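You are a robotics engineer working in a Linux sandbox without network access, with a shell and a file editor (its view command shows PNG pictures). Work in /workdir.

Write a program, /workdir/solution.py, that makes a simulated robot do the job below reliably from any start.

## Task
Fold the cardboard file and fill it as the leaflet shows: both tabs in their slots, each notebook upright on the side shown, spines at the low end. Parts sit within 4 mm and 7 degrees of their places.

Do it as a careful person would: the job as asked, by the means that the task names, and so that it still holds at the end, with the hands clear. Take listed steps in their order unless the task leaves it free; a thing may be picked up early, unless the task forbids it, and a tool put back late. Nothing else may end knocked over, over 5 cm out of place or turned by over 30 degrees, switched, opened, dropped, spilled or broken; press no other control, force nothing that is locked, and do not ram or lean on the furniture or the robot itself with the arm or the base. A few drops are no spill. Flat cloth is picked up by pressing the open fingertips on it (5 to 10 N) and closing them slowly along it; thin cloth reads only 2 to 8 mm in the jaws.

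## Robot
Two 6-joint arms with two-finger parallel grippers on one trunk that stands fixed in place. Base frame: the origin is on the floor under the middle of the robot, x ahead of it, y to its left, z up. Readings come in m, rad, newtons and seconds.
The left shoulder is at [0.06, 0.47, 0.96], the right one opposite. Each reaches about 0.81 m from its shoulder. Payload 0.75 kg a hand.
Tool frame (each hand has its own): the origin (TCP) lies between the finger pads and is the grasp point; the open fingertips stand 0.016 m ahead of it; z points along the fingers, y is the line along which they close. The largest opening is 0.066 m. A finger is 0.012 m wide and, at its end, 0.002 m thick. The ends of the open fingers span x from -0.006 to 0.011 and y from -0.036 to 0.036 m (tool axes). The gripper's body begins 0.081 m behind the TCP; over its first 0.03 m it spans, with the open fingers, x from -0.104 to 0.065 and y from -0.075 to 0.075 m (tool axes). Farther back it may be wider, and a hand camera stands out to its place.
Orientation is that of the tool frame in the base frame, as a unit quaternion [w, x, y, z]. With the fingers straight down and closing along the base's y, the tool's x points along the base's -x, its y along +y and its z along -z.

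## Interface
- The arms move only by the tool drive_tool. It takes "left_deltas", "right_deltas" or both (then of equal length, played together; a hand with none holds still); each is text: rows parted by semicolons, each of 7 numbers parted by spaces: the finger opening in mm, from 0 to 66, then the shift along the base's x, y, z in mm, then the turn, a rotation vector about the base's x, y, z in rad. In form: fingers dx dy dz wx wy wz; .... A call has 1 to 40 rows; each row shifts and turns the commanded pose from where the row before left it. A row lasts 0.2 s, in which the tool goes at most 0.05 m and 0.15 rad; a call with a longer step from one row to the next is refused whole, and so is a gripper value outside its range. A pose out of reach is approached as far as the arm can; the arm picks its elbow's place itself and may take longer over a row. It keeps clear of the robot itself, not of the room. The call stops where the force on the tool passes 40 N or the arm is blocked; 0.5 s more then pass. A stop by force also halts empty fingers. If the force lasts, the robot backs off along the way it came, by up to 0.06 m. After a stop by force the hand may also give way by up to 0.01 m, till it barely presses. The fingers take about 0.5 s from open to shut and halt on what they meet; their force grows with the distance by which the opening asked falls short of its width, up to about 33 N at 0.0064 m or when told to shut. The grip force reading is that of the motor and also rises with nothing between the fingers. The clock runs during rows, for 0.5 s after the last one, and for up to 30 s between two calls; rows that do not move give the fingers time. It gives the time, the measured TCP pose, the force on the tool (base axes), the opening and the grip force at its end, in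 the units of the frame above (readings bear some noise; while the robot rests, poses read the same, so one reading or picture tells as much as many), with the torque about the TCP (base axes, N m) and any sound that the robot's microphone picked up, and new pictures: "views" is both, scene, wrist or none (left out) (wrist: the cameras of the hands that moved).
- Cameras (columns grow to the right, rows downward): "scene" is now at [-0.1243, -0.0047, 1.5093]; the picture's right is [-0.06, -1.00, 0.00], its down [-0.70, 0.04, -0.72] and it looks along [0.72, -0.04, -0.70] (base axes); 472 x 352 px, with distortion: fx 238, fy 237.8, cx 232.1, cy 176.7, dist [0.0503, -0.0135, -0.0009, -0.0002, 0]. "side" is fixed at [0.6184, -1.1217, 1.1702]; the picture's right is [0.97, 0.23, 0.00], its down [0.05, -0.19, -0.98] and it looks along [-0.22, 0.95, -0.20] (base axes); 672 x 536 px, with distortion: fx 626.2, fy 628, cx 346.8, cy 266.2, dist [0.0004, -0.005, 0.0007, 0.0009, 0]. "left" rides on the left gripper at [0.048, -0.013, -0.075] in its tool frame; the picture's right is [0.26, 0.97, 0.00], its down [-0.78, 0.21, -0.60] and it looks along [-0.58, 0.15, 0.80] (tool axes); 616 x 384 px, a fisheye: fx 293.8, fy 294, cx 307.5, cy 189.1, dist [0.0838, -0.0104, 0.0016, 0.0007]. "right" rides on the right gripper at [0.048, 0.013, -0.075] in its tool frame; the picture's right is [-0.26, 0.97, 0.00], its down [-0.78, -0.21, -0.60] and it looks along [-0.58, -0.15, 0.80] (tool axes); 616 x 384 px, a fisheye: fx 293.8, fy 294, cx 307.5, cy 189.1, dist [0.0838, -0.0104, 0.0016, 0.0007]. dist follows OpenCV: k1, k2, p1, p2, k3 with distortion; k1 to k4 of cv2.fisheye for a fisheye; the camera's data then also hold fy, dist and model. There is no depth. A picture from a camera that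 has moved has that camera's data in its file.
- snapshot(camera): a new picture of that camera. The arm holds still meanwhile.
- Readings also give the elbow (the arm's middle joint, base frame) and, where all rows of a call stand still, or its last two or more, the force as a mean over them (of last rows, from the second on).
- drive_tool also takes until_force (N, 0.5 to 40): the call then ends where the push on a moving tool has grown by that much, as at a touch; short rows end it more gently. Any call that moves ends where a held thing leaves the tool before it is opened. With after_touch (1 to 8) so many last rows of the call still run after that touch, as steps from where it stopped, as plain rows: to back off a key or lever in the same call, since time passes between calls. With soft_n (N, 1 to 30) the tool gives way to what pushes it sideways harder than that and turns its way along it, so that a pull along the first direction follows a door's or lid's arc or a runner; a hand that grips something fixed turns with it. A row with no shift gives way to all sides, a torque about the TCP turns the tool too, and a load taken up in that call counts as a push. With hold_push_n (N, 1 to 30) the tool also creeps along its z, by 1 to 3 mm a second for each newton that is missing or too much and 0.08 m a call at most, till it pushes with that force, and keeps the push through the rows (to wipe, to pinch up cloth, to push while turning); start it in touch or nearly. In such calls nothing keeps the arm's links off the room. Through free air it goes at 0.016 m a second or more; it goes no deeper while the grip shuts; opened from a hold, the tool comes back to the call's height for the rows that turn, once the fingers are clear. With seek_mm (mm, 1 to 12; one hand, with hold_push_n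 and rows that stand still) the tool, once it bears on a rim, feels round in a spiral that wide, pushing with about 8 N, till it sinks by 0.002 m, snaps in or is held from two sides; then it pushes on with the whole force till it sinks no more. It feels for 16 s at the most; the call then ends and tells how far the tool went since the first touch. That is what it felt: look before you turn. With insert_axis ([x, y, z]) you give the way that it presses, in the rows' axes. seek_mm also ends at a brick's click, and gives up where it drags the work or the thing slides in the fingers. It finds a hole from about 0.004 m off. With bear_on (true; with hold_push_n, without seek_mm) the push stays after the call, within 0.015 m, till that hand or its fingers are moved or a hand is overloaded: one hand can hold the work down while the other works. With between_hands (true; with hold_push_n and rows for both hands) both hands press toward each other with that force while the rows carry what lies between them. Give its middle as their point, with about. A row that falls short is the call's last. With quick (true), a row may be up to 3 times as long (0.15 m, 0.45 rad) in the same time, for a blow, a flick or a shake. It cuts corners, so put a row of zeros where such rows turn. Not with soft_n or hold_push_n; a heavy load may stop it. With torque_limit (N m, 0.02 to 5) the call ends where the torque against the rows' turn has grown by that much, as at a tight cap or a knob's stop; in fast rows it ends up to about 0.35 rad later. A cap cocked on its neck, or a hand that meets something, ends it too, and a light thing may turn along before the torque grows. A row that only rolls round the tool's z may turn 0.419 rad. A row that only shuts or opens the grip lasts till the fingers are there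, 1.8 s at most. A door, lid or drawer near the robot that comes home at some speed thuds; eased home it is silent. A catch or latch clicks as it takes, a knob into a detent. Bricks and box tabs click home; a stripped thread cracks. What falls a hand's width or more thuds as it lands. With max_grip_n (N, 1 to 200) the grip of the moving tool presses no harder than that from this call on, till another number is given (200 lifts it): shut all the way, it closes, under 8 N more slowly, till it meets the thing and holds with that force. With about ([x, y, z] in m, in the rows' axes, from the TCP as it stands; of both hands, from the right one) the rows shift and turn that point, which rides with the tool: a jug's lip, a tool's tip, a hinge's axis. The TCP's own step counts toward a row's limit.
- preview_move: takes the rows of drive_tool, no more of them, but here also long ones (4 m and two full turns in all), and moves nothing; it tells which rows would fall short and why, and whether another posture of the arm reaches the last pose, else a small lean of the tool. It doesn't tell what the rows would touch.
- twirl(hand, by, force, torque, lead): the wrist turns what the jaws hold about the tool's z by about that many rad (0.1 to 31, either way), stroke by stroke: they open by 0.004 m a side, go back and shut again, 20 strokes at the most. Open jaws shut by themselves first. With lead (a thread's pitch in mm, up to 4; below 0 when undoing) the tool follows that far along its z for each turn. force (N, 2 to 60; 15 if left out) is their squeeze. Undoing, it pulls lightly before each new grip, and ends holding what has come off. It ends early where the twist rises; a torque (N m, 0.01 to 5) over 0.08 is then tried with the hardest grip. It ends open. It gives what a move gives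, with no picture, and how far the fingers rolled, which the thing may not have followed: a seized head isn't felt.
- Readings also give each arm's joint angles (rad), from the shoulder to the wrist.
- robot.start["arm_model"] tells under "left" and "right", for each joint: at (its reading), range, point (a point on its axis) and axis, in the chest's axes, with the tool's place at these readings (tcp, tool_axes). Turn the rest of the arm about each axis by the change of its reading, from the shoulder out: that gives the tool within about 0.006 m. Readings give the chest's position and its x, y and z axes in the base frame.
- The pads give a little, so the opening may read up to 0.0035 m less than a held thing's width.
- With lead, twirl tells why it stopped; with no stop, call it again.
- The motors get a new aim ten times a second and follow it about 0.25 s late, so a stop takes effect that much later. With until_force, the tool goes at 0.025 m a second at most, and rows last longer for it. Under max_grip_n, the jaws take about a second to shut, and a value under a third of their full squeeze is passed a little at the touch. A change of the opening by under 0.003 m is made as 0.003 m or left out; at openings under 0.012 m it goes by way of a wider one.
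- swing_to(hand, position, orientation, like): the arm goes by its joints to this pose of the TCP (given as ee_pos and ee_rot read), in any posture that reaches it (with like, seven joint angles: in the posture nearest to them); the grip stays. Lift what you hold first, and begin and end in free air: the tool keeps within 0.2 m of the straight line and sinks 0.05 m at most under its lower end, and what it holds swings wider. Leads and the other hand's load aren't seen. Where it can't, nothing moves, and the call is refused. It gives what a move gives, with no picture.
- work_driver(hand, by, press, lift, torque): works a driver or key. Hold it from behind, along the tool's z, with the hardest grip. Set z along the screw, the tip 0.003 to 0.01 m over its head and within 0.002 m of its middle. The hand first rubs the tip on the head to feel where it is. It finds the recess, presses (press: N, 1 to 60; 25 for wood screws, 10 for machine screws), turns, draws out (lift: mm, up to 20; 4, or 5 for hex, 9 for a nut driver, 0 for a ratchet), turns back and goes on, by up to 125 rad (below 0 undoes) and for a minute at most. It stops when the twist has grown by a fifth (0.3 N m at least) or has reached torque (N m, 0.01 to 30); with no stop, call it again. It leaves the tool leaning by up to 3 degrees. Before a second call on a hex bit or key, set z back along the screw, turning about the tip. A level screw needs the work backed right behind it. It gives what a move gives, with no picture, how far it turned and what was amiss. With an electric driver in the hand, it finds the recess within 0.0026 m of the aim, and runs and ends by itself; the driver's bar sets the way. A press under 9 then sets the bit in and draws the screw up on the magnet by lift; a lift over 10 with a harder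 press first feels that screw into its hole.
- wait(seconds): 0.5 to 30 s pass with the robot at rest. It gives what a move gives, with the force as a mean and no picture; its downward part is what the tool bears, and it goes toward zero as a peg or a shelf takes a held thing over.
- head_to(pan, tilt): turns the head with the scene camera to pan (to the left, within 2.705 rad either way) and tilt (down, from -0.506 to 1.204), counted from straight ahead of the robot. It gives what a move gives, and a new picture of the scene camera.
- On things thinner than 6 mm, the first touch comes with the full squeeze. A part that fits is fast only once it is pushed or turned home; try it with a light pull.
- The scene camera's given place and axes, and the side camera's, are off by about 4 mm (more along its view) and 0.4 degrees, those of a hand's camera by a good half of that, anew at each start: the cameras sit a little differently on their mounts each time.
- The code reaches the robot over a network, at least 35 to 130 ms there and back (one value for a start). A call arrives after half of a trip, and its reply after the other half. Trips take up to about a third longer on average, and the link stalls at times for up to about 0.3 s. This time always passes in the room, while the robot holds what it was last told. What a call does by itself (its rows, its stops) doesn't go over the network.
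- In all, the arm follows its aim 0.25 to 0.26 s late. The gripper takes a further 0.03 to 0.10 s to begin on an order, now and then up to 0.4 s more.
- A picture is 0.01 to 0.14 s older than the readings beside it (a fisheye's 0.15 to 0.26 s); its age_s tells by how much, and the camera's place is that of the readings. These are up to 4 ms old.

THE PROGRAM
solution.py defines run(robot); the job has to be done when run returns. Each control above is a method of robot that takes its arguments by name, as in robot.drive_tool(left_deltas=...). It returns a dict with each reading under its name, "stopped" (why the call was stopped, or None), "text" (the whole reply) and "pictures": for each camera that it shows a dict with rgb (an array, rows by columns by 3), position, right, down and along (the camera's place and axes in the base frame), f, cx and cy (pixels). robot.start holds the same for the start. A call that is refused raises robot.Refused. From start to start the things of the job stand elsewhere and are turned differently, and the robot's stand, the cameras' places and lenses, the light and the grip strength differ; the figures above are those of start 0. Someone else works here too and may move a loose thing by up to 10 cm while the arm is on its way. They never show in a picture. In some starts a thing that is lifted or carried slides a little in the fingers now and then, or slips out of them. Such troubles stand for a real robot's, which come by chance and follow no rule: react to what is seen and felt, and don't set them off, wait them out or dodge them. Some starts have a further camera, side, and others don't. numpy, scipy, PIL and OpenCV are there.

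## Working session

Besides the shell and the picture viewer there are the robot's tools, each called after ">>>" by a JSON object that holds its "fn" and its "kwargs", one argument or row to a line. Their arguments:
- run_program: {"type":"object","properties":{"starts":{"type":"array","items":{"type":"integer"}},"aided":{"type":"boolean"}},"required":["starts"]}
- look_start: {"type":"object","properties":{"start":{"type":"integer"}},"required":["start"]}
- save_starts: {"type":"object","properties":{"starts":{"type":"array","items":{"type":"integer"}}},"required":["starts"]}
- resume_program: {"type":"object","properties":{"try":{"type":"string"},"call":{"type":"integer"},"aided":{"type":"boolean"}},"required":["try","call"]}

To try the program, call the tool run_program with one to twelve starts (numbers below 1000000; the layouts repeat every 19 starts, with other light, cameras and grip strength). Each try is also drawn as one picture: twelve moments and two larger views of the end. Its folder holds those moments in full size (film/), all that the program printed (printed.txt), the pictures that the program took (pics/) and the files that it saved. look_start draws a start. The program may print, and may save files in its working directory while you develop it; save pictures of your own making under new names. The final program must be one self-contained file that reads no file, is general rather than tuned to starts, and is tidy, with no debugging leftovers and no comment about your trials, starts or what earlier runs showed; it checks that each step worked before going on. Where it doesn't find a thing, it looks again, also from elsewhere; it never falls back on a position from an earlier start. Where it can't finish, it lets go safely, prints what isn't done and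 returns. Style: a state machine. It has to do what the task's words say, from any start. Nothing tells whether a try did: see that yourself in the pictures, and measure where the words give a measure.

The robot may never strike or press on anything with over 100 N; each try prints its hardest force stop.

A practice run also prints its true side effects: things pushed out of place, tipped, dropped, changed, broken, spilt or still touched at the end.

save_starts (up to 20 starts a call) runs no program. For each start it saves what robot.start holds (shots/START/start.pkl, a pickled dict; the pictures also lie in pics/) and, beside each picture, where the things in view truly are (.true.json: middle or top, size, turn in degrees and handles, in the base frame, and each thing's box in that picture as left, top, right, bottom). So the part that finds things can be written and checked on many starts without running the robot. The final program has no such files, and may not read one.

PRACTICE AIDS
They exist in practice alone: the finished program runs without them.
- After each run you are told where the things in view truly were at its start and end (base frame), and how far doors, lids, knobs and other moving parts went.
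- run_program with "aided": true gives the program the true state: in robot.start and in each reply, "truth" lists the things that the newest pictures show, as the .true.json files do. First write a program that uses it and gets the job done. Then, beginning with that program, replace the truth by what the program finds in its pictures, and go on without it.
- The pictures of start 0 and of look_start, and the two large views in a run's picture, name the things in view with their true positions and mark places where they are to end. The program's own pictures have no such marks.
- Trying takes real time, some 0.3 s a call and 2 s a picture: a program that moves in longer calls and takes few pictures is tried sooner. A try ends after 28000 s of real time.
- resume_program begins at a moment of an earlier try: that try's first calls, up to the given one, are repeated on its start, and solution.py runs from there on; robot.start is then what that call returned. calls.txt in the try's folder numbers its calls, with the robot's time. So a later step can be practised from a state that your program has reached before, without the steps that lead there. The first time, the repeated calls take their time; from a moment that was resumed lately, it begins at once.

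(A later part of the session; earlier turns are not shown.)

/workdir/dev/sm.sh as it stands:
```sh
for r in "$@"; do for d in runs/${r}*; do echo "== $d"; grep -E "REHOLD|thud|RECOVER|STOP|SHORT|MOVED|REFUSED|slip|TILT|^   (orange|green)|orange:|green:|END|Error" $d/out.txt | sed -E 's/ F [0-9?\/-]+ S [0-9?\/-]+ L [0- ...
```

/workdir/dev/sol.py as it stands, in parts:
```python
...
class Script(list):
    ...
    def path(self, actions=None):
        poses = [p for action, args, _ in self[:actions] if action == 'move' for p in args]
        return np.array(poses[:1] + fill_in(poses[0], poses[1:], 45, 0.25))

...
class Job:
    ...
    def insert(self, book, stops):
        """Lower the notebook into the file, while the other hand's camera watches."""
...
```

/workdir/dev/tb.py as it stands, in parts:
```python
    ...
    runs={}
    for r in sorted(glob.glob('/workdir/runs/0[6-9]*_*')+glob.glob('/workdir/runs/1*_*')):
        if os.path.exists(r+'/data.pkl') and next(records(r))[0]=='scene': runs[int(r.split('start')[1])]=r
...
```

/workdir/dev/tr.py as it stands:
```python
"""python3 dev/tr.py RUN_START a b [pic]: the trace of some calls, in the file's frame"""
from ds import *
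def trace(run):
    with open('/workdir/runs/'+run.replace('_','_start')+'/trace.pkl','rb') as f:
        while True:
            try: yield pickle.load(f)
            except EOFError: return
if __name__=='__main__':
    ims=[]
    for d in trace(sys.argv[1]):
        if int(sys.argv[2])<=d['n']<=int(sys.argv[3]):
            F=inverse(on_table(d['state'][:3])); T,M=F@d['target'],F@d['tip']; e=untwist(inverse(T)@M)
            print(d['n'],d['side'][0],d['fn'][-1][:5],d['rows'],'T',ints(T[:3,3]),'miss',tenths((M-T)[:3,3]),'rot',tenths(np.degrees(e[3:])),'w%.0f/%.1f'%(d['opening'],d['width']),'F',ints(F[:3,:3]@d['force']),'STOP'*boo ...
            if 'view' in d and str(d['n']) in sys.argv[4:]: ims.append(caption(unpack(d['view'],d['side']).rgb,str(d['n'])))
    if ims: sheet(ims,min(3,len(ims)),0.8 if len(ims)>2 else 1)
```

>>> {"fn": "run_program", "kwargs": {
  "starts": [301,279,274,281],
  "aided": true
}}

```text
start 301: the program ran to its end; ended at 1776 s after 959 calls; force stops 3, the hardest at 41 N; side effects: none; picture: runs/099_start301/film.png
truly, at the start (base frame, m): cardboard file middle [0.359, 0.267, 0.741], turned -39.0 degrees; orange notebook middle [0.581, -0.05, 0.842], turned 62.0 degrees; green notebook middle [0.645, -0.084, 0.855], turned 62.0 degrees; cardboard file first side middle [0.317, 0.196, 0.741], turned to -0.0 degrees (shut 90.0, open 0.0); cardboard file second side middle [0.419, 0.323, 0.741], turned to -0.0 degrees (shut 90.0, open 0.0); cardboard file first side low ear middle [0.239, 0.288, 0.741], turned to 0.0 degrees (shut 90.0, open 0.0); cardboard file low outer wall middle [0.26, 0.346, 0.741], turned to 0.0 degrees (shut 90.0, open 0.0); cardboard file second side low ear middle [0.312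, 0.38, 0.741], turned to 0.0 degrees (shut 90.0, open 0.0); cardboard file first side tall ear middle [0.386, 0.129, 0.741], turned to 0.0 degrees (shut 90.0, open 0.0); cardboard file second side tall ear middle [0.499, 0.269, 0.741], turned to 0.0 degrees (shut 90.0, open 0.0); cardboard file low wall top middle [0.235, 0.366, 0.741], turned to -0.0 degrees (shut 90.0, open 0.0); cardboard file tall outer wall middle [0.482, 0.168, 0.741], turned to 0.0 degrees (shut 90.0, open 0.0); file leaflet middle [0.601, 0.394, 0.873], turned -40.0 degrees; cardboard file low inner wall middle [0.21, 0.386, 0.741], turned to -0.0 degrees (shut 90.0, open 0.0); cardboard file tall wall top middle [0.532, 0.128, 0.741], turned to -0.0 degrees (shut 90.0, open 0.0); cardboard file tall inner wall middle [0.58, 0.089, 0.741], turned to -0.0 degrees (shut 90.0, open 0.0)
truly, at the end (base frame, m): cardboard file middle [0.319, 0.127, 0.741], turned 79.0 degrees; orange notebook middle [0.334, 0.123, 0.835], turned 81.0 degrees; green notebook middle [0.307, 0.13, 0.848], turned 79.0 degrees; file leaflet middle [0.601, 0.394, 0.873], turned -40.0 degrees; cardboard file tall wall top middle [0.336, 0.219, 0.862], turned to 94.9 degrees (shut 90.0, open 0.0); cardboard file tall outer wall middle [0.337, 0.223, 0.802], turned to 89.8 degrees (shut 90.0, open 0.0); cardboard file first side tall ear middle [0.353, 0.216, 0.8], turned to 89.1 degrees (shut 90.0, open 0.0); cardboard file tall inner wall middle [0.336, 0.216, 0.803], turned to 84.8 degrees (shut 90.0, open 0.0); cardboard file second side tall ear middle [0.319, 0.223, 0.8], turned to 89.0 degrees (shut 90.0, open 0.0); blue cloth middle [0.389, 0.743, 0.761], its own corners [[0.342, 0.836, 0.741], [0.367, 0.726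, 0.741], [0.441, 0.614, 0.741], [0.426, 0.844, 0.744]], 24% lying open
truly, parts that move: cardboard file first side turns from 90 (shut) to 0 (open) degrees: -0 at the start, -0 to 123.4 on the way, 90.5 at the end; cardboard file second side turns from 90 (shut) to 0 (open) degrees: -0 at the start, -0 to 122.6 on the way, 90.6 at the end; cardboard file first side low ear turns from 90 (shut) to 0 (open) degrees: 0 at the start, 0 to 117.1 on the way, 89 at the end; cardboard file low outer wall turns from 90 (shut) to 0 (open) degrees: 0 at the start, -2 to 96.8 on the way, 89.5 at the end; cardboard file second side low ear turns from 90 (shut) to 0 (open) degrees: 0 at the start, 0 to 115.9 on the way, 89 at the end; cardboard file first side tall ear turns from 90 (shut) to 0 (open) degrees: 0 at the start, -2 to 118.3 on the way, 89.1 at the end; cardboard file second side tall ear turns from 90 (shut) to 0 (open) degrees: 0 at the start, 0 to 118 on the way, 89 at the end; cardboard file low wall top turns from 90 (shut) to 0 (open) degrees: -0 at the start, -0.7 to 128.1 on the way, 82.2 at the end
Trouble: what the hand came for does not look as it did
Trouble: the left arm was stopped on its way
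The file is folded and filled.

start 279: the program ran to its end; ended at 1696 s after 937 calls; force stops 1, the hardest at 58 N; side effects: none; picture: runs/099_start279/film.png
truly, at the start (base frame, m): cardboard file middle [0.403, 0.194, 0.741], turned -73.0 degrees; orange notebook middle [0.687, -0.124, 0.842], turned 24.0 degrees; green notebook middle [0.716, -0.19, 0.855], turned 24.0 degrees; cardboard file first side middle [0.328, 0.159, 0.741], turned to -0.0 degrees (shut 90.0, open 0.0); cardboard file first side low ear middle [0.316, 0.279, 0.741], turned to 0.0 degrees (shut 90.0, open 0.0); cardboard file first side tall ear middle [0.348, 0.065, 0.741], turned to 0.0 degrees (shut 90.0, open 0.0); cardboard file low outer wall middle [0.366, 0.315, 0.741], turned to 0.0 degrees (shut 90.0, open 0.0); cardboard file low wall top middle [0.357, 0.346, 0.741], turned to -0.0 degrees (shut 90.0, open 0.0); cardboard file second side middle [0.484, 0.206, 0.741], turned to -0.0 degrees (shut 90.0, open 0.0); cardboard file second side low ear middle [0.428, 0.313, 0.741], turned to 0.0 degrees (shut 90.0, open 0.0); cardboard file tall outer wall middle [0.449, 0.043, 0.741], turned to 0.0 degrees (shut 90.0, open 0.0); cardboard file low inner wall middle [0.348, 0.376, 0.741], turned to -0.0 degrees (shut 90.0, open 0.0); cardboard file second side tall ear middle [0.52, 0.117, 0.741], turned to 0.0 degrees (shut 90.0, open 0.0); cardboard file tall wall top middle [0.467, -0.019, 0.741], turned to -0.0 degrees (shut 90.0, open 0.0)
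truly, at the end (base frame, m): cardboard file middle [0.364, 0.023, 0.741], turned 121.0 degrees; orange notebook middle [0.378, 0.032, 0.835], turned 121.0 degrees; green notebook middle [0.353, 0.017, 0.848], turned 121.0 degrees; file leaflet middle [0.689, 0.343, 0.873], turned -49.0 degrees; blue cloth middle [0.459, 0.672, 0.761], its own corners [[0.413, 0.766, 0.741], [0.438, 0.656, 0.741], [0.512, 0.544, 0.741], [0.497, 0.773, 0.744]], 24% lying open
truly, parts that move: cardboard file first side turns from 90 (shut) to 0 (open) degrees: -0 at the start, -0 to 118.4 on the way, 90.6 at the end; cardboard file first side low ear turns from 90 (shut) to 0 (open) degrees: 0 at the start, 0 to 117.3 on the way, 89 at the end; cardboard file first side tall ear turns from 90 (shut) to 0 (open) degrees: 0 at the start, -1.8 to 118 on the way, 89 at the end; cardboard file low outer wall turns from 90 (shut) to 0 (open) degrees: 0 at the start, -5.1 to 97.3 on the way, 89.5 at the end; cardboard file low wall top turns from 90 (shut) to 0 (open) degrees: -0 at the start, -0.3 to 148 on the way, 86.7 at the end; cardboard file second side turns from 90 (shut) to 0 (open) degrees: -0 at the start, -0 to 122.5 on the way, 90.6 at the end; cardboard file second side low ear turns from 90 (shut) to 0 (open) degrees: 0 at the start, 0 to 117.6 on the way, 89 at the end; cardboard file tall outer wall turns from 90 (shut) to 0 (open) degrees: 0 at the start, -1.1 to 90.9 on the way, 89.8 at the end
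Trouble: the hand met something on its way to the card
The file is folded and filled.

start 274: the program ran to its end; ended at 2397 s after 1217 calls; force stops 0; side effects: none; picture: runs/099_start274/film.png
truly, at the start (base frame, m): cardboard file middle [0.306, 0.155, 0.741], turned -50.0 degrees; orange notebook middle [0.618, -0.105, 0.842], turned 55.0 degrees; green notebook middle [0.676, -0.147, 0.855], turned 55.0 degrees; cardboard file second side middle [0.376, 0.199, 0.741], turned to -0.0 degrees (shut 90.0, open 0.0); cardboard file first side middle [0.251, 0.094, 0.741], turned to -0.0 degrees (shut 90.0, open 0.0); cardboard file second side tall ear middle [0.444, 0.131, 0.741], turned to 0.0 degrees (shut 90.0, open 0.0); cardboard file first side tall ear middle [0.306, 0.015, 0.741], turned to 0.0 degrees (shut 90.0, open 0.0); cardboard file tall outer wall middle [0.408, 0.034, 0.741], turned to 0.0 degrees (shut 90.0, open 0.0); cardboard file second side low ear middle [0.282, 0.275, 0.741], turned to 0.0 degrees (shut 90.0, open 0.0); cardboard file first side low ear middle [0.193, 0.2, 0.741], turned to 0.0 degrees (shut 90.0, open 0.0); cardboard file low outer wall middle [0.225, 0.252, 0.741], turned to 0.0 degrees (shut 90.0, open 0.0); cardboard file tall wall top middle [0.449, -0.015, 0.741], turned to -0.0 degrees (shut 90.0, open 0.0); cardboard file low wall top middle [0.204, 0.277, 0.741], turned to -0.0 degrees (shut 90.0, open 0.0); cardboard file low inner wall middle [0.184, 0.301, 0.741], turned to -0.0 degrees (shut 90.0, open 0.0); cardboard file tall inner wall middle [0.489, -0.063, 0.741], turned to -0.0 degrees (shut 90.0, open 0.0); file leaflet middle [0.599, 0.359, 0.873], turned -54.0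 degrees
truly, at the end (base frame, m): cardboard file middle [0.392, 0.052, 0.741], turned 100.0 degrees; orange notebook middle [0.407, 0.056, 0.835], turned 100.0 degrees; green notebook middle [0.378, 0.051, 0.848], turned 100.0 degrees; file leaflet middle [0.601, 0.359, 0.873], turned -54.0 degrees; blue cloth middle [0.389, 0.672, 0.761], its own corners [[0.342, 0.766, 0.741], [0.367, 0.656, 0.741], [0.441, 0.544, 0.741], [0.426, 0.773, 0.744]], 24% lying open; cardboard file tall wall top middle [0.375, 0.145, 0.862], turned to 94.8 degrees (shut 90.0, open 0.0)
truly, parts that move: cardboard file second side turns from 90 (shut) to 0 (open) degrees: -0 at the start, -0 to 123.5 on the way, 90.6 at the end; cardboard file first side turns from 90 (shut) to 0 (open) degrees: -0 at the start, -0 to 122.5 on the way, 90.6 at the end; cardboard file second side tall ear turns from 90 (shut) to 0 (open) degrees: 0 at the start, -1.2 to 114.3 on the way, 89 at the end; cardboard file first side tall ear turns from 90 (shut) to 0 (open) degrees: 0 at the start, -0.9 to 117.3 on the way, 89 at the end; cardboard file tall outer wall turns from 90 (shut) to 0 (open) degrees: 0 at the start, -1 to 90.8 on the way, 89.8 at the end; cardboard file second side low ear turns from 90 (shut) to 0 (open) degrees: 0 at the start, 0 to 116.4 on the way, 89 at the end; cardboard file first side low ear turns from 90 (shut) to 0 (open) degrees: 0 at the start, 0 to 113.4 on the way, 89 at the end; cardboard file low outer wall turns from 90 (shut) to 0 (open) degrees: 0 at the start, -3 to 96.1 on the way, 89.5 at the end
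Trouble: what the hand came for does not look as it did
Trouble: the file is not where it should be
The file is folded and filled.

start 281: the program ran to its end; ended at 2305 s after 1308 calls; force stops 0; side effects: none; picture: runs/099_start281/film.png
truly, at the start (base frame, m): cardboard file middle [0.361, 0.37, 0.741], turned -85.0 degrees; orange notebook middle [0.398, -0.095, 0.842], turned 6.0 degrees; green notebook middle [0.405, -0.167, 0.855], turned 6.0 degrees; notebook rack middle [0.401, -0.131, 0.775], turned -84.0 degrees; cardboard file tall inner wall middle [0.387, 0.087, 0.741], turned to -0.0 degrees (shut 90.0, open 0.0); cardboard file first side middle [0.28, 0.351, 0.741], turned to -0.0 degrees (shut 90.0, open 0.0); cardboard file second side middle [0.443, 0.366, 0.741], turned to -0.0 degrees (shut 90.0, open 0.0); cardboard file tall wall top middle [0.381, 0.149, 0.741], turned to -0.0 degrees (shut 90.0, open 0.0); cardboard file first side low ear middle [0.292, 0.472, 0.741], turned to 0.0 degrees (shut 90.0, open 0.0); cardboard file first side tall ear middle [0.281, 0.255, 0.741], turned to 0.0 degrees (shut 90.0, open 0.0); cardboard file low outer wall middle [0.349, 0.496, 0.741], turned to 0.0 degrees (shut 90.0, open 0.0); cardboard file second side low ear middle [0.409, 0.482, 0.741], turned to 0.0 degrees (shut 90.0, open 0.0); cardboard file second side tall ear middle [0.46, 0.271, 0.741], turned to 0.0 degrees (shut 90.0, open 0.0); cardboard file tall outer wall middle [0.375, 0.213, 0.741], turned to 0.0 degrees (shut 90.0, open 0.0); cardboard file low wall top middle [0.346, 0.528, 0.741], turned to -0.0 degrees (shut 90.0, open 0.0); cardboard file low inner wall middle [0.343, 0.56, 0.741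], turned to -0.0 degrees (shut 90.0, open 0.0)
truly, at the end (base frame, m): cardboard file middle [0.286, 0.038, 0.741], turned 70.0 degrees; orange notebook middle [0.3, 0.032, 0.835], turned 71.0 degrees; green notebook middle [0.273, 0.044, 0.848], turned -107.0 degrees; blue plug middle [0.432, -0.529, 0.746], turned 0.0 degrees; green plug middle [0.53, -0.527, 0.746], turned 0.0 degrees; green plug middle [0.582, -0.535, 0.746], turned 0.0 degrees; file leaflet middle [0.653, 0.28, 0.873], turned -97.0 degrees; cardboard file tall wall top middle [0.318, 0.127, 0.862], turned to 89.9 degrees (shut 90.0, open 0.0)
truly, parts that move: cardboard file tall inner wall turns from 90 (shut) to 0 (open) degrees: -0 at the start, -0.1 to 107.5 on the way, 89.8 at the end; cardboard file first side turns from 90 (shut) to 0 (open) degrees: -0 at the start, -0 to 120.4 on the way, 89.7 at the end; cardboard file second side turns from 90 (shut) to 0 (open) degrees: -0 at the start, -0.1 to 122.1 on the way, 89.9 at the end; cardboard file tall wall top turns from 90 (shut) to 0 (open) degrees: -0 at the start, -0.1 to 156.9 on the way, 89.9 at the end; cardboard file first side low ear turns from 90 (shut) to 0 (open) degrees: 0 at the start, 0 to 120.2 on the way, 89 at the end; cardboard file first side tall ear turns from 90 (shut) to 0 (open) degrees: 0 at the start, 0 to 119.4 on the way, 89 at the end; cardboard file low outer wall turns from 90 (shut) to 0 (open) degrees: 0 at the start, -3.2 to 98.5 on the way, 89.5 at the end; cardboard file second side low ear turns from 90 (shut) to 0 (open) degrees: 0 at the start, 0 to 117.1 on the way, 89 at the end
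Trouble: the green notebook does not go down
Trouble: the green notebook met something
Trouble: the green notebook met something
The file is folded and filled.
```

```bash
cd /workdir; sh dev/sm.sh 099; cat dev/mc1.txt | grep -E "\(|DEAD|Error"; wc -l dev/mc1.txt
```

```text
== runs/099_start274
 274 raise second side:4(0.40) @340,198,-80 v4 MOVED? RECOVER(what the hand came for does not look as it did)
 607 latch low wall:2(0.40) @405,-51,79 LOST slip click
 619 (look) @405,-51,79 v4 RECOVER(the file is not where it should be)
 orange r3 err -1.1,0.2,-2.0 yaw -0.4 
 orange held2 @0.6,8.7,159.5 yaw 0.2 tilt 1.0 err -0.8,0.5,-2.5 yaw 0.2 
 orange held2 @1.5,7.5,145.5 yaw -0.8 tilt 1.0 err -0.7,0.6,-0.8 yaw 0.5 (file err 0.8,-0.0,-0.2) REFUSED swing_to it found no way there; nothing moved REFUSED swing_to i
 orange l2 @1.7,-2.7,-0.5 yaw 0.2 err -0.5,-0.2,-0.9 yaw -0.0 (file err 0.3,-0.4,0.1)
 orange l2 @3.3,-0.5,-0.5 yaw 0.3 err -0.2,-0.1,-0.8 yaw 0.3 (file err 0.5,-0.5,0.4)
 orange l2 @0.4,-0.0,-0.5 yaw 0.3 err 0.2,-0.0,-0.8 yaw -0.3 (file err 0.8,-0.6,0.1)
 923 orange:(75, -16),(0, 160),0(0.43) @399,61,100 (file err 0.3,-0.1,-0.1) (file err 0.1,-0.4,0.1)
 orange l2 @0.4,-0.0,-0.5 yaw 0.3 err 0.2,0.5,-0.7 yaw -0.4 
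 green r3 err 0.1,0.4,-2.5 yaw -0.2 
 green held2 @2.4,12.7,211.0 yaw 0.3 err -1.4,0.1,-1.7 yaw -0.2 
 green held2 @0.2,-6.0,149.0 yaw 0.4 tilt 1.0 err -0.8,0.8,-1.2 yaw -0.1 (file err 0.8,-0.5,0.5)
 green l2 @1.2,-0.3,0.0 yaw 0.3 err -1.1,-0.1,-1.2 yaw -0.4 (file err 0.5,-0.3,0.2)
1017 green:(72, 0),(0, 212),2(0.35) @398,61,100 (file err 0.4,-0.3,0.2) (file err 0.6,-0.4,0.6)
 orange l2 @0.4,-0.1,-0.5 yaw 0.3 err 0.2,-0.2,-0.4 yaw -0.1 
 green l2 @1.2,-0.3,0.0 yaw 0.3 err -0.7,-0.1,-1.3 yaw -0.6 
 green r2 err -0.1,-0.7,-2.0 yaw -0.0 UNLOAD STOP
 orange l2 @0.3,-0.0,-0.5 yaw 0.3 err 0.2,0.8,-0.5 yaw -0.5 
 orange r2 err 0.5,0.4,-0.9 yaw -0.1 
 orange l2 @0.9,-1.2,-0.5 yaw -0.3 err -0.7,-0.5,-0.3 yaw 0.3 
 orange l2 @0.9,-1.2,-0.5 yaw -0.3 err -0.9,-0.4,-0.8 yaw 0.2 
 green r2 err 0.4,0.4,-0.6 yaw 0.4 
 green held2 @-187.9,10.9,158.0 yaw -0.3 tilt 1.0 err -1.8,1.2,-2.3 yaw 0.5 REFUSED swing_to it found no way there; nothing moved
 green held2 @0.4,-4.2,149.0 yaw -0.3 err 0.0,0.1,-1.4 yaw -0.1 (file err 0.1,0.3,-0.4)
 green l2 @1.1,-0.2,0.0 yaw -0.3 err -0.0,-0.0,-1.0 yaw 0.3 (file err 0.8,-0.3,0.1)
1205 green:(72, 0),(185, 156),0(0.35) @399,61,101 (file err 0.3,-0.7,0.6) (file err 0.5,-0.1,-0.2)
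 orange l2 @0.9,-1.2,-0.5 yaw -0.3 err -0.4,-0.7,-0.2 yaw 0.5 
 green l2 @1.1,-0.2,0.0 yaw -0.3 err 0.3,-0.5,-0.8 yaw 0.1 
END (look) sim 2397 real 3192 cpu 724
== runs/099_start279
 83 lift first side:5(0.36) @403,189,-73 v3 STOP the force on the tool passed its limit at 58 N RECOVER(the hand met something on its way to the card)
 530 latch low wall:0(0.38) @445,86,-122 v4 REHOLD w29
 577 latch low wall:1(0.39) @449,84,-123 v4 slip slip slip click
 683 latch tall wall:2(0.40) @448,101,160 slip click
 orange r3 err -1.6,-0.6,-0.2 yaw -0.6 
 orange held2 @0.7,6.8,158.5 yaw 1.0 tilt 1.0 err -0.3,0.5,-1.1 yaw -0.6 REFUSED swing_to it found no way there; nothing moved REFUSED swing_to it found no way there; not
 orange held2 @-1.9,8.3,147.5 yaw -0.0 tilt 1.0 err -0.1,0.6,0.5 yaw -0.1 (file err 0.1,-0.9,-0.1)
 orange l2 @0.6,-1.6,-0.5 yaw 0.3 err -0.4,0.1,-0.7 yaw -0.3 (file err -0.2,-1.2,0.6)
 833 orange:(88, -14),(0, 160),1(0.38) @363,20,121 (file err -0.7,0.5,-0.6) (file err -0.0,-1.7,0.4)
 orange l2 @0.6,-1.6,-0.5 yaw 0.3 err -0.5,0.4,-0.5 yaw -0.5 
 green r2 err -1.4,0.0,-1.1 yaw -0.2 
 green held2 @-183.2,15.0,156.0 yaw 0.3 err -0.0,-0.4,-0.7 yaw -0.4 
 green held2 @-2.1,-5.3,150.0 yaw 0.3 err 0.2,0.7,-0.9 yaw -0.0 (file err 0.2,-1.2,0.5)
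 green l2 @0.5,-1.0,0.0 yaw 0.3 err -0.6,-0.5,-0.7 yaw -0.0 (file err 0.3,-2.0,0.1)
 924 green:(45, 5),(185, 156),2(0.30) @363,20,121 (file err -0.1,-1.6,0.1) (file err -0.0,-1.9,0.2)
 orange l2 @0.6,-1.7,-0.5 yaw 0.3 err -0.0,-0.7,0.6 yaw -0.1 
 green l2 @0.5,-1.0,0.0 yaw 0.3 err -0.2,-0.0,-1.1 yaw 0.0 
END (look) sim 1696 real 2199 cpu 387
== runs/099_start281
 494 latch low wall:0(0.40) @424,221,-71 slip slip click slip
 602 latch tall wall:0(0.35) @384,143,101 slip slip slip click
 orange r2 err 0.8,0.5,0.6 yaw -0.3 
 orange held2 @0.2,9.0,162.5 yaw -0.0 tilt 1.0 err -0.2,1.4,-0.8 yaw -0.4 
 orange held2 @-0.3,4.6,147.5 yaw -0.0 tilt 1.0 err 0.8,2.6,-0.1 yaw -0.5 (file err -0.4,0.5,-0.4)
 orange l2 @-1.7,0.9,-0.5 yaw -0.0 err -0.3,1.6,-0.1 yaw -0.6 (file err -0.3,0.6,0.0)
 orange l2 @-3.2,-2.6,-0.5 yaw 0.9 err -0.0,0.6,0.1 yaw -0.4 (file err -0.5,-0.2,0.0)
 orange l2 @-1.6,-2.0,-0.5 yaw 0.8 err -0.4,1.1,0.2 yaw -0.9 (file err -0.3,0.3,-0.1)
 787 orange:(15, 3),(0, 160),0(0.39) @280,42,70 (file err -0.4,0.3,0.5) (file err -0.5,0.0,0.4)
 orange l2 @-1.6,-2.0,-0.5 yaw 0.8 err -0.1,0.6,0.1 yaw -0.6 
 green r4 err 0.1,0.7,-0.4 yaw 0.0 
 green held2 @1.5,14.2,212.0 yaw -0.2 err 0.4,1.2,-0.0 yaw 0.2 
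 green held2 @-1.2,-4.8,147.0 yaw -0.2 err 0.2,0.8,-1.6 yaw -0.5 (file err -0.9,1.4,-0.4)
 green held2 @1.9,-1.6,159.0 yaw -0.2 tilt 1.0 err -0.9,1.5,-0.2 yaw -0.7 (file err -0.3,-0.4,-0.3)
 green l2 @1.2,0.3,0.0 yaw 0.8 err -0.5,1.2,-0.4 yaw -0.4 (file err -0.3,0.4,0.2)
 green l2 @0.6,-1.0,0.0 yaw 0.8 err 0.5,0.8,-0.5 yaw -0.4 (file err -0.4,-0.1,0.4)
 918 green:(30, 5),(0, 212),0(0.45) @280,42,70 (file err -0.0,-0.6,-0.1) (file err 0.0,0.3,0.3)
 orange l2 @-1.6,-2.0,-0.5 yaw 0.8 err -0.5,0.3,0.2 yaw -0.3 
 green l2 @0.6,-1.0,0.0 yaw 0.8 err 0.3,0.5,-0.5 yaw -0.3 
 green r2 err 0.6,-0.3,-1.1 yaw -0.3 UNLOAD STOP
 orange l2 @-1.9,-1.0,-0.5 yaw 0.8 err 0.2,0.3,0.1 yaw -0.2 
 orange r2 err 0.8,-1.1,0.2 yaw -1.4 
 orange l2 @-1.2,0.5,-0.5 yaw 0.9 err -0.3,1.3,0.2 yaw -0.2 
 orange l2 @-1.4,-0.3,-0.5 yaw 0.9 err -0.0,0.8,0.1 yaw -0.7 (file err -0.3,0.1,0.2)
 orange l2 @-1.4,-0.3,-0.5 yaw 0.9 err 0.4,0.6,-0.1 yaw -0.7 
 green r2 err 2.3,0.4,-0.4 yaw 0.1 
 green held2 @-183.8,13.8,159.0 yaw 0.9 err 0.2,1.9,-0.5 yaw -0.6 
 green held2 @-0.1,-6.0,147.0 yaw -0.1 err -0.5,0.8,0.0 yaw 0.1 (file err -0.4,0.2,0.3)
 green l2 @1.7,-2.1,0.0 yaw 0.9 err -0.5,1.1,-0.4 yaw -0.7 (file err -0.0,0.0,0.4)
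1140 green:(30, 5),(185, 156),0(0.67) @281,44,70 (file err 0.2,0.2,0.1) (file err -0.2,0.2,0.0) RECOVER(the green notebook does not go down) RECOVER(the green notebook me
 orange l2 @-1.1,-1.2,-0.5 yaw 0.9 err -0.1,1.3,0.1 yaw -0.4 
 green r3 err 0.7,-1.4,-0.6 yaw -179.8 
1186 green:(30, 5),(0, 212),0(0.04) @281,44,70 (file err -0.4,-0.2,0.3) SHORT right hand out of reach, approached as far as the arm can: row 5 (row 5: joint 5 at its end 
 orange l2 @-1.1,-1.2,-0.5 yaw 0.9 err -0.4,1.1,0.2 yaw -0.5 
 green r2 err 2.5,-0.5,-0.9 yaw 179.5 
 green held4 @-180.8,8.5,156.0 yaw -178.1 err 2.1,-0.7,-1.5 yaw 178.7 
 green held4 @-1.1,-6.2,143.0 yaw -178.1 err 0.1,-2.7,1.8 yaw 179.5 (file err 0.1,-0.1,0.1)
 green l4 @1.0,-0.1,0.0 yaw -177.2 err 0.6,-2.0,-0.7 yaw 178.9 (file err -0.5,0.2,0.2)
1295 green:(30, 5),(185, 156),0(0.04) @281,44,70 v3 (file err -0.0,0.6,-0.1 v3) (file err -0.4,0.8,0.1)
 orange l2 @-1.1,-1.1,-0.5 yaw 0.8 err 0.0,0.9,0.3 yaw 0.2 
 green l3 @1.0,-0.1,0.0 yaw -177.2 err 1.4,-1.2,-0.4 yaw 180.0 
END (look) sim 2305 real 3058 cpu 508
== runs/099_start301
 89 lift first low ear:0(0.48) @379,160,-80 e3 STOP the force on the tool passed its limit at 41 N
 98 lift first side:4(0.20) @379,160,-80 MOVED? RECOVER(what the hand came for does not look as it did)
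 116 slide l 400,140,-80 @407,139,-78 STOP the force on the tool passed its limit at 40 N
 567 latch low wall:0(0.50) @472,63,-99 slip slip click slip
 628 latch tall wall:2(0.35) @315,243,10 !sste-10 v3 STOP the force on the tool passed its limit at 40 N stopped (left hand): the force on the tool passed its limit at 40
 684 latch tall wall:3(0.36) @312,241,10 slip slip slip click
 orange r2 err 0.4,0.5,-0.4 yaw 0.1 
 orange held2 @1.8,2.7,159.5 yaw -0.2 tilt 1.0 err 0.3,-1.9,-0.9 yaw -0.7 
 orange held2 @-1.3,8.2,144.5 yaw 0.8 tilt 1.0 err 1.7,-0.5,1.1 yaw 0.1 (file err 0.2,-0.7,0.4)
 orange held2 @0.1,6.4,159.5 yaw -0.2 tilt 1.0 err -0.2,0.5,-0.0 yaw -0.1 (file err 0.6,0.2,0.1)
 orange l2 @-1.2,0.1,-0.5 yaw 0.8 err 0.7,-0.8,0.5 yaw -0.5 (file err 1.4,-0.8,0.7)
 833 orange:(75, -16),(0, 160),0(0.35) @321,123,79 (file err 0.6,-1.3,-0.2) (file err 0.2,-0.6,0.1)
 orange l2 @-1.2,0.1,-0.5 yaw 0.8 err 0.7,-0.7,0.4 yaw -0.2 
 green r2 err 1.4,0.7,-0.9 yaw -0.3 
 green held2 @-187.3,13.3,152.0 yaw -0.2 tilt 1.0 err 0.6,-1.3,-0.0 yaw 0.1 
 green held2 @2.0,-2.4,151.0 yaw -0.2 err 1.3,0.4,2.1 yaw 0.2 (file err 0.2,-0.4,-0.2)
 green l2 @4.3,-4.0,0.0 yaw 0.8 err -0.5,0.1,-0.2 yaw -0.5 (file err 0.7,-0.4,0.7)
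 green l2 @0.8,-1.6,0.0 yaw -0.2 err -0.7,3.1,-0.6 yaw -1.2 (file err 0.7,-0.4,0.2)
 944 green:(82, -5),(185, 156),2(0.33) @321,123,79 (file err -0.7,-1.1,0.0) (file err 0.3,-0.0,-0.3 v4)
 orange l3 @-1.0,-0.9,-0.5 yaw 1.8 err 1.1,-1.4,0.4 yaw 0.6 
 green l2 @0.8,-1.6,0.0 yaw -0.2 err 0.4,-0.5,-0.2 yaw -0.2 
END (look) sim 1776 real 2245 cpu 372
L7 s109 k1 [357 231 -60]: 4[370 468 -103](-0.38) n1 5s DEAD
L7 s119 k1 [408 277 -111]: 4[358 365 -96](-0.30) n1 5s DEAD
L0 s124 k2 rack[707 -118 101] [369 180 -71]: 22[465 78 118](0.00) n4 59s DEAD
34 dev/mc1.txt
```

```bash
cd /workdir && grep -E "^1140|^1186" runs/099_start281/out.txt | cut -c100-600; python3 dev/tr2.py 099_281 1085 1135 r; cat dev/tr2.py
```

```text
err 0.2,0.2,0.1) (file err -0.2,0.2,0.0) RECOVER(the green notebook does not go down) RECOVER(the green notebook met something)
r -0.4,-0.2,0.3) SHORT right hand out of reach, approached as far as the arm can: row 5 (row 5: joint 5 at its end (1 is at RECOVER(the green notebook met something)
1090 r reach/move 1 T 273,52,1084 yaw-109 miss -1,1,-2 w0/23.8 F -3,-10,-10 
1091 r reach/move 3 T 273,52,1073 yaw-109 miss -1,2,-5 w0/23.8 F 4,12,-1 
1092 r reach/move 3 T 273,52,1062 yaw-109 miss 1,0,-1 w0/23.8 F 5,12,-1 
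1093 r reach/move 3 T 273,52,1051 yaw-109 miss 0,0,1 w0/23.8 F 5,13,-2 
1094 r reach/move 3 T 273,52,1040 yaw-109 miss 0,0,0 w0/23.8 F 5,12,-2 
1095 r reach/move 3 T 273,52,1026 yaw-109 miss 0,-1,-1 w0/23.8 F 0,2,-8 
1096 r reach/move 3 T 273,52,1012 yaw-109 miss 0,1,4 w0/23.8 F 1,1,-2 
1097 r reach/move 3 T 273,52,998 yaw-109 miss -1,0,3 w0/23.8 F 0,0,-2 
1098 r reach/move 3 T 272,53,987 yaw-109 miss 0,-1,1 w0/23.8 F 0,1,-2 
1099 r reach/move 3 T 270,53,976 yaw-109 miss 0,0,-1 w0/23.8 F 0,0,-1 
1100 r reach/move 3 T 270,53,963 yaw-109 miss -1,1,0 w0/23.8 F 0,1,-2 
1101 r reach/move 3 T 270,53,949 yaw-109 miss -2,0,0 w0/23.8 F 0,0,-2 
1102 r reach/move 3 T 270,53,936 yaw-109 miss 1,0,-1 w0/23.8 F 0,1,-3 
1103 r reach/move 2 T 270,53,932 yaw-109 miss 1,-1,0 w0/23.8 F 0,0,-2 
1104 r reach/move 2 T 270,53,929 yaw-109 miss 1,0,1 w0/23.8 F 1,1,-2 
1105 r reach/move 1 T 270,53,926 yaw-109 miss 1,1,4 w0/23.8 F 0,1,0 
1106 r relax/move 1 T 271,54,930 yaw-109 miss 1,0,0 w0/23.8 F 1,1,-3 
1107 r set_dow/grip 1 T 271,54,930 yaw-109 miss 0,0,0 w34/33.6 F -1,-1,-1 
1118 r take/grip 1 T 271,54,930 yaw-109 miss 0,1,1 w0/23.8 F 0,0,1 
1119 r reach/move 5 T 271,54,944 yaw-109 miss 2,2,7 w0/24.5 F 1,0,-4 
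1120 r reach/move 1 T 270,53,944 yaw-109 miss 2,3,8 w0/23.4 F 4,10,0 
1121 r reach/move 5 T 270,53,930 yaw-109 miss 3,6,22 w0/23.8 F -1,-2,17 
1123 r reach/move 20 T 272,51,1082 yaw-109 miss 1,0,-2 w0/23.4 F -3,-10,-11 
1124 r reach/move 2 T 258,56,1084 yaw-109 miss 1,0,-2 w0/23.4 F 0,-2,-7 
1125 r reach/move 24 T 196,-118,1086 yaw-109 miss 1,1,-6 w0/23.4 F 2,6,-4 
1126 r reach/move 1 T 196,-118,1086 yaw-109 miss 1,0,-6 w0/23.4 F 2,5,-6 
1127 r reach/move 5 T 212,-151,1086 yaw-109 miss 0,1,-5 w0/23.4 F 3,7,-3 
1128 r reach/move 5 T 229,-184,1086 yaw-109 miss 0,1,-4 w0/23.4 F 3,7,-3 
1129 r reach/move 5 T 246,-218,1086 yaw-109 miss 1,1,-4 w0/23.4 F 4,5,-2 
1130 r reach/move 5 T 246,-218,1047 yaw-109 miss 2,-1,-5 w0/23.4 F 3,2,-2 
1131 r reach/move 5 T 246,-218,1008 yaw-109 miss 2,-1,-2 w0/23.4 F 0,0,-2 
1132 r reach/move 5 T 246,-218,969 yaw-109 miss 2,-2,-2 w0/23.4 F 1,-1,-2 
1133 r reach/move 5 T 246,-218,931 yaw-109 miss 7,6,17 w0/23.8 F -6,-8,26 
1134 r let_go/grip 1 T 246,-218,931 yaw-109 miss 3,1,0 w66/66.1 F 0,-1,2 
1135 r park/swing 1 T 254,-172,1123 yaw-97 miss 0,1,6 w66/66.1 F -2,-2,-4 
from tr import *
for d in trace(sys.argv[1]):
    if int(sys.argv[2])<=d['n']<=int(sys.argv[3]) and d['side'][0] in (sys.argv[4:] or ['lr'])[0]:
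        print(d['n'],d['side'][0],'/'.join(f[:7] for f in d['fn']),d['rows'],'T',ints(d['target'][:3,3]),'yaw%.0f'%spot_of(d['target'])[2],'miss',ints((d['tip']-d['target'])[:3,3]),'w%.0f/%.1f'%(d['opening'],d['width']),'F',ints(d['force']),'STOP'*bool(d['stopped']))
```

```bash
cd /workdir && head -4 runs/099_start279/out.txt | cut -c1-200; python3 dev/tr2.py 099_279 66 76; echo; head -8 runs/099_start301/out.txt | cut -c1-130; python3 dev/tr2.py 099_301 68 80;  python3 dev/tr2.py 099_301 99 110; grep "^ 628" runs/099_start301/out.txt | cut -c100-700;  python3 dev/tr2.py 099_301 606 622
```

```text
  48 begin                        @401,191,-73 F 0/0/0 S 0/0/0 L 0/0/0 T 0/0/0? 
  67 lift first low ear:0(0.50)   @403,189,-73 F 0/31/0 S 0/0/0 L 0/0/0 T 0/0/0 
  83 lift first side:5(0.36)      @403,189,-73 F 0/31/0 S 0/0/0 L 0/0/0 T 0/0/0 v3 STOP the force on the tool passed its limit at 58 N RECOVER(the hand met something on its way to the card)
 109 lift first side:4(0.27)      @405,183,-74 F 20/31/0 S 1/0/0 L 0/0/0 T 0/0/0 v3 
66 l travel/swing 1 T 282,168,927 yaw137 miss -1,-1,-1 w66/66.1 F 3,-7,0 
67 l look/grip 1 T 282,168,927 yaw137 miss 0,0,-1 w66/66.1 F 3,-5,0 
69 l travel/swing 1 T 312,294,902 yaw-149 miss 0,-1,-1 w66/66.1 F 3,-3,0 
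70 l travel/swing 1 T 312,294,812 yaw-149 miss 0,1,0 w66/66.1 F 1,-2,4 
71 l look/grip 1 T 312,294,812 yaw-149 miss -1,1,-1 w66/66.1 F 2,0,4 
72 l fold/grip 1 T 312,294,812 yaw-149 miss -1,1,-1 w24/24.1 F 1,-1,3 
73 l fold/move 1 T 312,294,812 yaw-149 miss -1,1,-2 w24/24.1 F 1,-1,2 
74 l fold/move 3 T 312,294,752 yaw-149 miss 0,0,1 w24/24.1 F -2,2,4 
75 l fold/move 4 T 320,270,752 yaw-149 miss -5,17,-2 w24/24.1 F 1,-2,0 STOP
76 l let_go/grip 1 T 314,287,750 yaw-148 miss 4,-13,12 w66/62.2 F -5,-10,19 

  51 begin                        @360,263,-39 F 0/0/0 S 0/0/0 L 0/0/0 T 0/0/0 
  70 slide l 380,160,-80          @379,158,-79 F 0/0/0 S 0/0/0 L 0/0/0 T 0/0/0 
  89 lift first low ear:0(0.48)   @379,160,-80 F 0/29/0 S 0/0/0 L 0/0/0 T 0/0/0 e3 STOP the force on the tool passed its limit at 
  98 lift first side:4(0.20)      @379,160,-80 F 0/29/0 S 0/0/0 L 0/0/0 T 0/0/0 MOVED? RECOVER(what the hand came for does not loo
 116 slide l 400,140,-80          @407,139,-78 F 0/29/0 S 0/0/0 L 1/0/-1 T 0/0/0? STOP the force on the tool passed its limit at 4
 140 lift first side:5(0.22)      @405,126,-80 F 19/30/0 S 1/0/0 L 1/0/0 T 0/0/0 
 159 lift second low ear:0(0.45)  @406,124,-80 F 19/30/0 S 0/29/0 L 0/0/0 T 0/0/0 
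 184 lift second side:4(0.27)     @406,116,-82 F 19/30/0 S 20/30/0 L 0/0/0 T 0/0/0 
68 l look/grip 1 T 394,307,887 yaw119 miss -1,0,-1 w66/65.5 F 8,-2,-2 
69 l travel/swing 1 T 295,75,980 yaw-11 miss 0,0,1 w66/65.5 F -1,10,-1 
70 l look/grip 1 T 295,75,980 yaw-11 miss 0,-1,1 w66/65.5 F -1,8,-1 
72 l travel/swing 1 T 306,239,812 yaw-170 miss 0,0,-2 w66/65.5 F 5,-5,-3 
73 l look/grip 1 T 306,239,812 yaw-170 miss 0,0,-2 w66/65.5 F 4,-5,-2 
74 l fold/grip 1 T 306,239,812 yaw-170 miss 0,0,-2 w64/65.5 F 4,-4,-3 
75 l fold/move 1 T 306,239,812 yaw-170 miss 0,1,-2 w64/65.5 F 3,-4,-2 
76 l fold/move 3 T 305,242,754 yaw-170 miss 0,1,1 w64/65.5 F 1,-2,2 
77 l fold/move 4 T 305,242,742 yaw-170 miss 0,1,0 w64/65.5 F -1,1,8 
78 l fold/press 4 T 305,242,742 yaw-170 miss 0,1,0 w64/65.1 F 2,-3,17 
79 l fold/grip 1 T 305,242,742 yaw-170 miss -1,2,0 w38/51.9 F 2,0,16 
80 l fold/press 4 T 305,242,742 yaw-170 miss -1,2,0 w38/51.9 F 1,0,20 
100 l travel/swing 1 T 346,344,800 yaw100 miss 0,0,-1 w66/65.5 F 6,-2,-3 
101 l look/grip 1 T 346,344,800 yaw100 miss -1,0,-2 w66/65.5 F 6,-2,-2 
102 l slide/grip 1 T 346,344,800 yaw100 miss -1,0,-2 w66/65.5 F 5,-2,-4 
103 l slide/move 1 T 346,344,800 yaw100 miss -1,1,-2 w66/65.5 F 5,-2,-3 
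104 l slide/move 3 T 346,344,752 yaw100 miss 0,0,0 w66/65.5 F 3,0,4 
105 l slide/move 3 T 346,344,741 yaw100 miss -1,1,0 w66/65.5 F 0,2,8 
106 l slide/press 4 T 346,344,741 yaw100 miss -1,1,-1 w66/65.5 F -1,3,15 
107 l slide/grip 1 T 346,344,741 yaw100 miss -1,1,0 w0/54.2 F 2,0,5 STOP
108 l slide/press 4 T 345,345,740 yaw99 miss 0,0,0 w0/53.8 F 1,0,-2 
109 l slide/move 9 T 367,325,741 yaw100 miss 2,-1,3 w0/53.8 F -4,3,3 
110 l slide/grip 1 T 367,325,741 yaw100 miss 4,-3,3 w66/65.9 F -4,3,3 
3 STOP the force on the tool passed its limit at 40 N stopped (left hand): the force on the tool passed its limit at 40 N (the readings are from after the stop); the commanded pose is now the measured one[0.31, 0.79, 0.0, 0.85, 0.21, 1.82, 2.15][0.312, 0.888, 0.0, 0.497, 0.265, 2.018, 2.248][-1.6, 0.2, -2.7] RECOVER(the left arm was stopped on its way)
606 l slide/move 1 T 351,54,870 yaw80 miss 0,0,-1 w36/35.9 F 0,0,1 
607 l slide/move 6 T 391,46,811 yaw80 miss 1,-2,1 w36/35.9 F -3,6,2 
608 l slide/grip 1 T 391,46,811 yaw80 miss 2,-3,1 w0/2.0 F -3,5,2 
609 l slide/move 30 T 363,167,811 yaw-170 miss -1,1,-1 w0/2.0 F 2,-5,6 
610 l slide/grip 1 T 363,167,811 yaw-170 miss -1,1,-2 w30/30.0 F 2,-2,1 
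611 l slide/move 4 T 371,126,870 yaw-170 miss 0,0,2 w30/30.0 F -6,9,-1 
612 l slide/grip 1 T 371,126,870 yaw-170 miss 0,-1,3 w66/65.9 F -5,8,-1 
613 l travel/swing 1 T 305,215,1024 yaw-168 miss -1,-1,-1 w66/65.9 F 4,-7,0 
614 l travel/swing 1 T 460,226,1012 yaw-129 miss 1,0,1 w66/65.9 F -10,4,-3 
615 l look/grip 1 T 460,226,1012 yaw-129 miss 1,-1,1 w66/65.9 F -11,4,-3 
616 l travel/swing 1 T 328,167,1022 yaw-131 miss 1,-1,-2 w66/65.9 F 6,-6,2 
617 l look/grip 1 T 328,167,1022 yaw-131 miss 1,-1,-2 w66/65.9 F 5,-6,2 
619 l travel/swing 1 T 511,277,985 yaw-80 miss 20,-10,-5 w66/65.9 F -29,6,-19 
620 l travel/swing 1 T 511,277,895 yaw-80 miss 20,-11,68 w66/65.9 F -2,0,-3 STOP
621 l swing/swing 1 T 532,268,980 yaw-78 miss 7,-2,1 w66/65.9 F -8,2,-9 
622 l let_go/grip 1 T 532,268,980 yaw-78 miss 7,-2,2 w66/65.9 F -7,1,-8 
```

```bash
cd /workdir && cat src/20_kin.py | head -40; python3 - <<'EOF'
import sys; sys.path.insert(0,'dev')
from tr import *
np.set_printoptions(precision=3)
for d in trace('099_301'):
    if 617<=d['n']<=622: print(d['n'],d['goal'],d['joints'])
EOF
grep -E "^ (5[5-9][0-9]|6[0-5][0-9])" runs/099_start274/out.txt | cut -c1-160
```

```text
# -------------------------------------------------------------- kinematics

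SHOULDER = {'left': np.array([60., 470, 960]), 'right': np.array([60., -470, 960])}
SENSE = {'left': np.array([-1., 1, 1, -1, 1, -1]), 'right': np.ones(6)}
LOWEST = np.array([-3.05, -1.815, 0.035, -3.05, -1.83, -3.05])
HIGHEST = np.array([3.05, 1.22, 3.106, 3.05, 2.199, 3.05])
UPPER_ARM, KINK, FOREARM, HAND = np.hypot(300, 60), np.arctan2(60, 300), 300.0, 199.7


def chain(side, joints):
    """The tool's pose, and each joint's axis and a point on it."""
    turns = rotation((joints * SENSE[side])[..., None] * [Z, Y, Y, Z, Y, Z])
    r = list(accumulate(np.moveaxis(turns, -3, 0), np.matmul))
    elbow = SHOULDER[side] + r[1] @ [60, 0, 300]
    wrist = elbow + FOREARM * r[2][..., 2]
    axes = np.stack([link[..., axis] for link, axis in zip(r, (2, 1, 1, 2, 1, 2))], -2)
    points = np.stack(np.broadcast_arrays(SHOULDER[side], SHOULDER[side], elbow, wrist, wrist, wrist), -2)
    return pose(r[5], wrist + HAND * r[5][..., 2]), axes * SENSE[side][:, None], points


def forward(side, joints):
    return chain(side, joints)[0]


def jacobian(side, joints):
    tool, axes, points = chain(side, joints)
    return np.cross(axes, tool[:3, 3] - points).T


def weight_torque(side, joints):
    """What the arm's own weight asks of each joint, in N m."""
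    tool, axes, points = chain(side, joints)
    masses = ((2, 0.6 * points[2] + 0.4 * points[1], 0.8), (3, (points[3] + points[2]) / 2, 0.75),
              (6, carry(tool, (-15, 0, -130)), 0.9))
    torque = np.zeros(6)
    for n, at, kg in masses:
        torque[:n] += (axes[:n] * np.cross(at - points[:n], -9.81e-3 * kg * Z)).sum(1)
    return torque

617 [ 0.881  0.045  1.595 -0.031  1.35   1.811] [ 0.881  0.052  1.594 -0.033  1.348  1.812]
619 [0.312 0.868 0.481 0.262 2.144 2.247] [0.312 0.867 0.469 0.262 2.039 2.248]
620 [0.311 0.833 0.85  0.218 1.82  2.154] [0.312 0.888 0.498 0.265 2.019 2.248]
621 [0.312 0.867 0.469 0.262 2.039 2.248] [0.312 0.87  0.453 0.26  2.016 2.246]
622 [0.312 0.867 0.469 0.262 2.039 2.248] [0.312 0.87  0.452 0.26  2.017 2.246]
 557 curl low wall:10(0.41)       @401,-48,79 F 54/61/62 S 56/62/61 L 53/73/2 T 35/1/1 v4 
 607 latch low wall:2(0.40)       @405,-51,79 F 54/87/62 S 54/87/61 L 87/83/97 T 34/1/1 LOST slip click
 619 (look)                       @405,-51,79 F 54/87/62 S 54/87/61 L 87/83/97 T 34/1/1 v4 RECOVER(the file is not where it should be)
 654 curl tall wall:5(0.40)       @405,-52,79 F 54/87/63 S 54/87/61 L 87/82/97 T 45/84/2 v4 
```

```bash
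cd /workdir && python3 - <<'EOF'
import sys; sys.path.insert(0,'dev')
from tr import *
import collections
rows=[]
for r in sorted(glob.glob('runs/09[2-9]_*')):
    try: T=trace(os.path.basename(r).replace('start',''))
    except Exception as e: continue
    for d in T:
        g,q=d['goal'],d['joints']
        if abs(g[4])>1.85 or abs(q[4]-g[4])>0.06: rows.append((os.path.basename(r)[:3]+r[-4:],d['n'],d['side'],g[4],q[4]-g[4],g[5],d['control'],d['doing'][:22]))
print(len(rows))
b=collections.defaultdict(list)
for x in rows:
    if x[3]>1.85: b[round(x[3]*20)/20,round(x[5]*(1 if x[2]=='left' else -1))].append(x[4])
for k in sorted(b): print(k,len(b[k]),'%.3f'%min(b[k]),end=' | ')
print()
for x in rows:
    if abs(x[4])>0.06: print(x[0],x[1],x[2][0],'%.2f %.3f roll %.2f'%x[3:6],x[6],x[7])
EOF
```

```text
Traceback (most recent call last):
  File "<stdin>", line 8, in <module>
  File "/workdir/dev/tr.py", line 4, in trace
    with open('/workdir/runs/'+run.replace('_','_start')+'/trace.pkl','rb') as f:
         ~~~~^^^^^^^^^^^^^^^^^^^^^^^^^^^^^^^^^^^^^^^^^^^^^^^^^^^^^^^^^^^^^^
FileNotFoundError: [Errno 2] No such file or directory: '/workdir/runs/093_start0/trace.pkl'
```

```bash
cd /workdir && cat > dev/pq.py <<'EOF'
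from tr import *
import collections
rows=[]
for r in sorted(glob.glob('runs/09[2-9]_*')+glob.glob('runs/1*_*')):
    if not os.path.exists(r+'/trace.pkl'): continue
    for d in trace(os.path.basename(r).replace('start','')):
        g,q=d['goal'],d['joints']
        if abs(g[4])>1.85 or abs(q[4]-g[4])>0.06: rows.append((os.path.basename(r)[:3]+r[-4:],d['n'],d['side'],g[4],q[4]-g[4],g[5],d['control'],d['doing'][:22]))
print(len(rows))
b=collections.defaultdict(list)
for x in rows:
    if x[3]>1.92: b[float(round(x[3]*10)/10),round(x[5]*(1 if x[2]=='left' else -1))].append(x[4])
for k in sorted(b): print(k,len(b[k]),'%.3f'%min(b[k]),end=' | ')
print()
for x in rows:
    if abs(x[4])>0.06 and abs(x[3])>1.6: print(x[0],x[1],x[2][0],'%.2f %.3f roll %.2f'%x[3:6],x[6],x[7])
EOF
python3 dev/pq.py
```

```text
1010
(1.9, -3) 2 -0.001 | (1.9, -2) 8 -0.003 | (1.9, -1) 33 -0.005 | (1.9, 0) 76 -0.005 | (1.9, 1) 25 -0.006 | (1.9, 2) 21 -0.003 | (1.9, 3) 1 0.007 | (2.0, -3) 12 -0.001 | (2.0, -2) 23 -0.030 | (2.0, -1) 75 -0.003 | (2.0, 0) 121 -0.029 | (2.0, 1) 45 -0.026 | (2.0, 2) 30 -0.028 | (2.0, 3) 2 0.003 | (2.1, -3) 1 0.008 | (2.1, -2) 7 -0.044 | (2.1, -1) 11 -0.013 | (2.1, 0) 21 -0.033 | (2.1, 1) 3 -0.044 | (2.1, 2) 14 -0.104 | (2.2, 0) 1 -0.060 | (2.2, 2) 1 0.003 | 
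099t301 619 l 2.14 -0.104 roll 2.25 swing_to latch tall wall:2(0.35
099t301 620 l 1.82 0.199 roll 2.15 swing_to latch tall wall:2(0.35
099t301 630 l 2.14 -0.087 roll 2.25 swing_to latch tall wall:3(0.36
```

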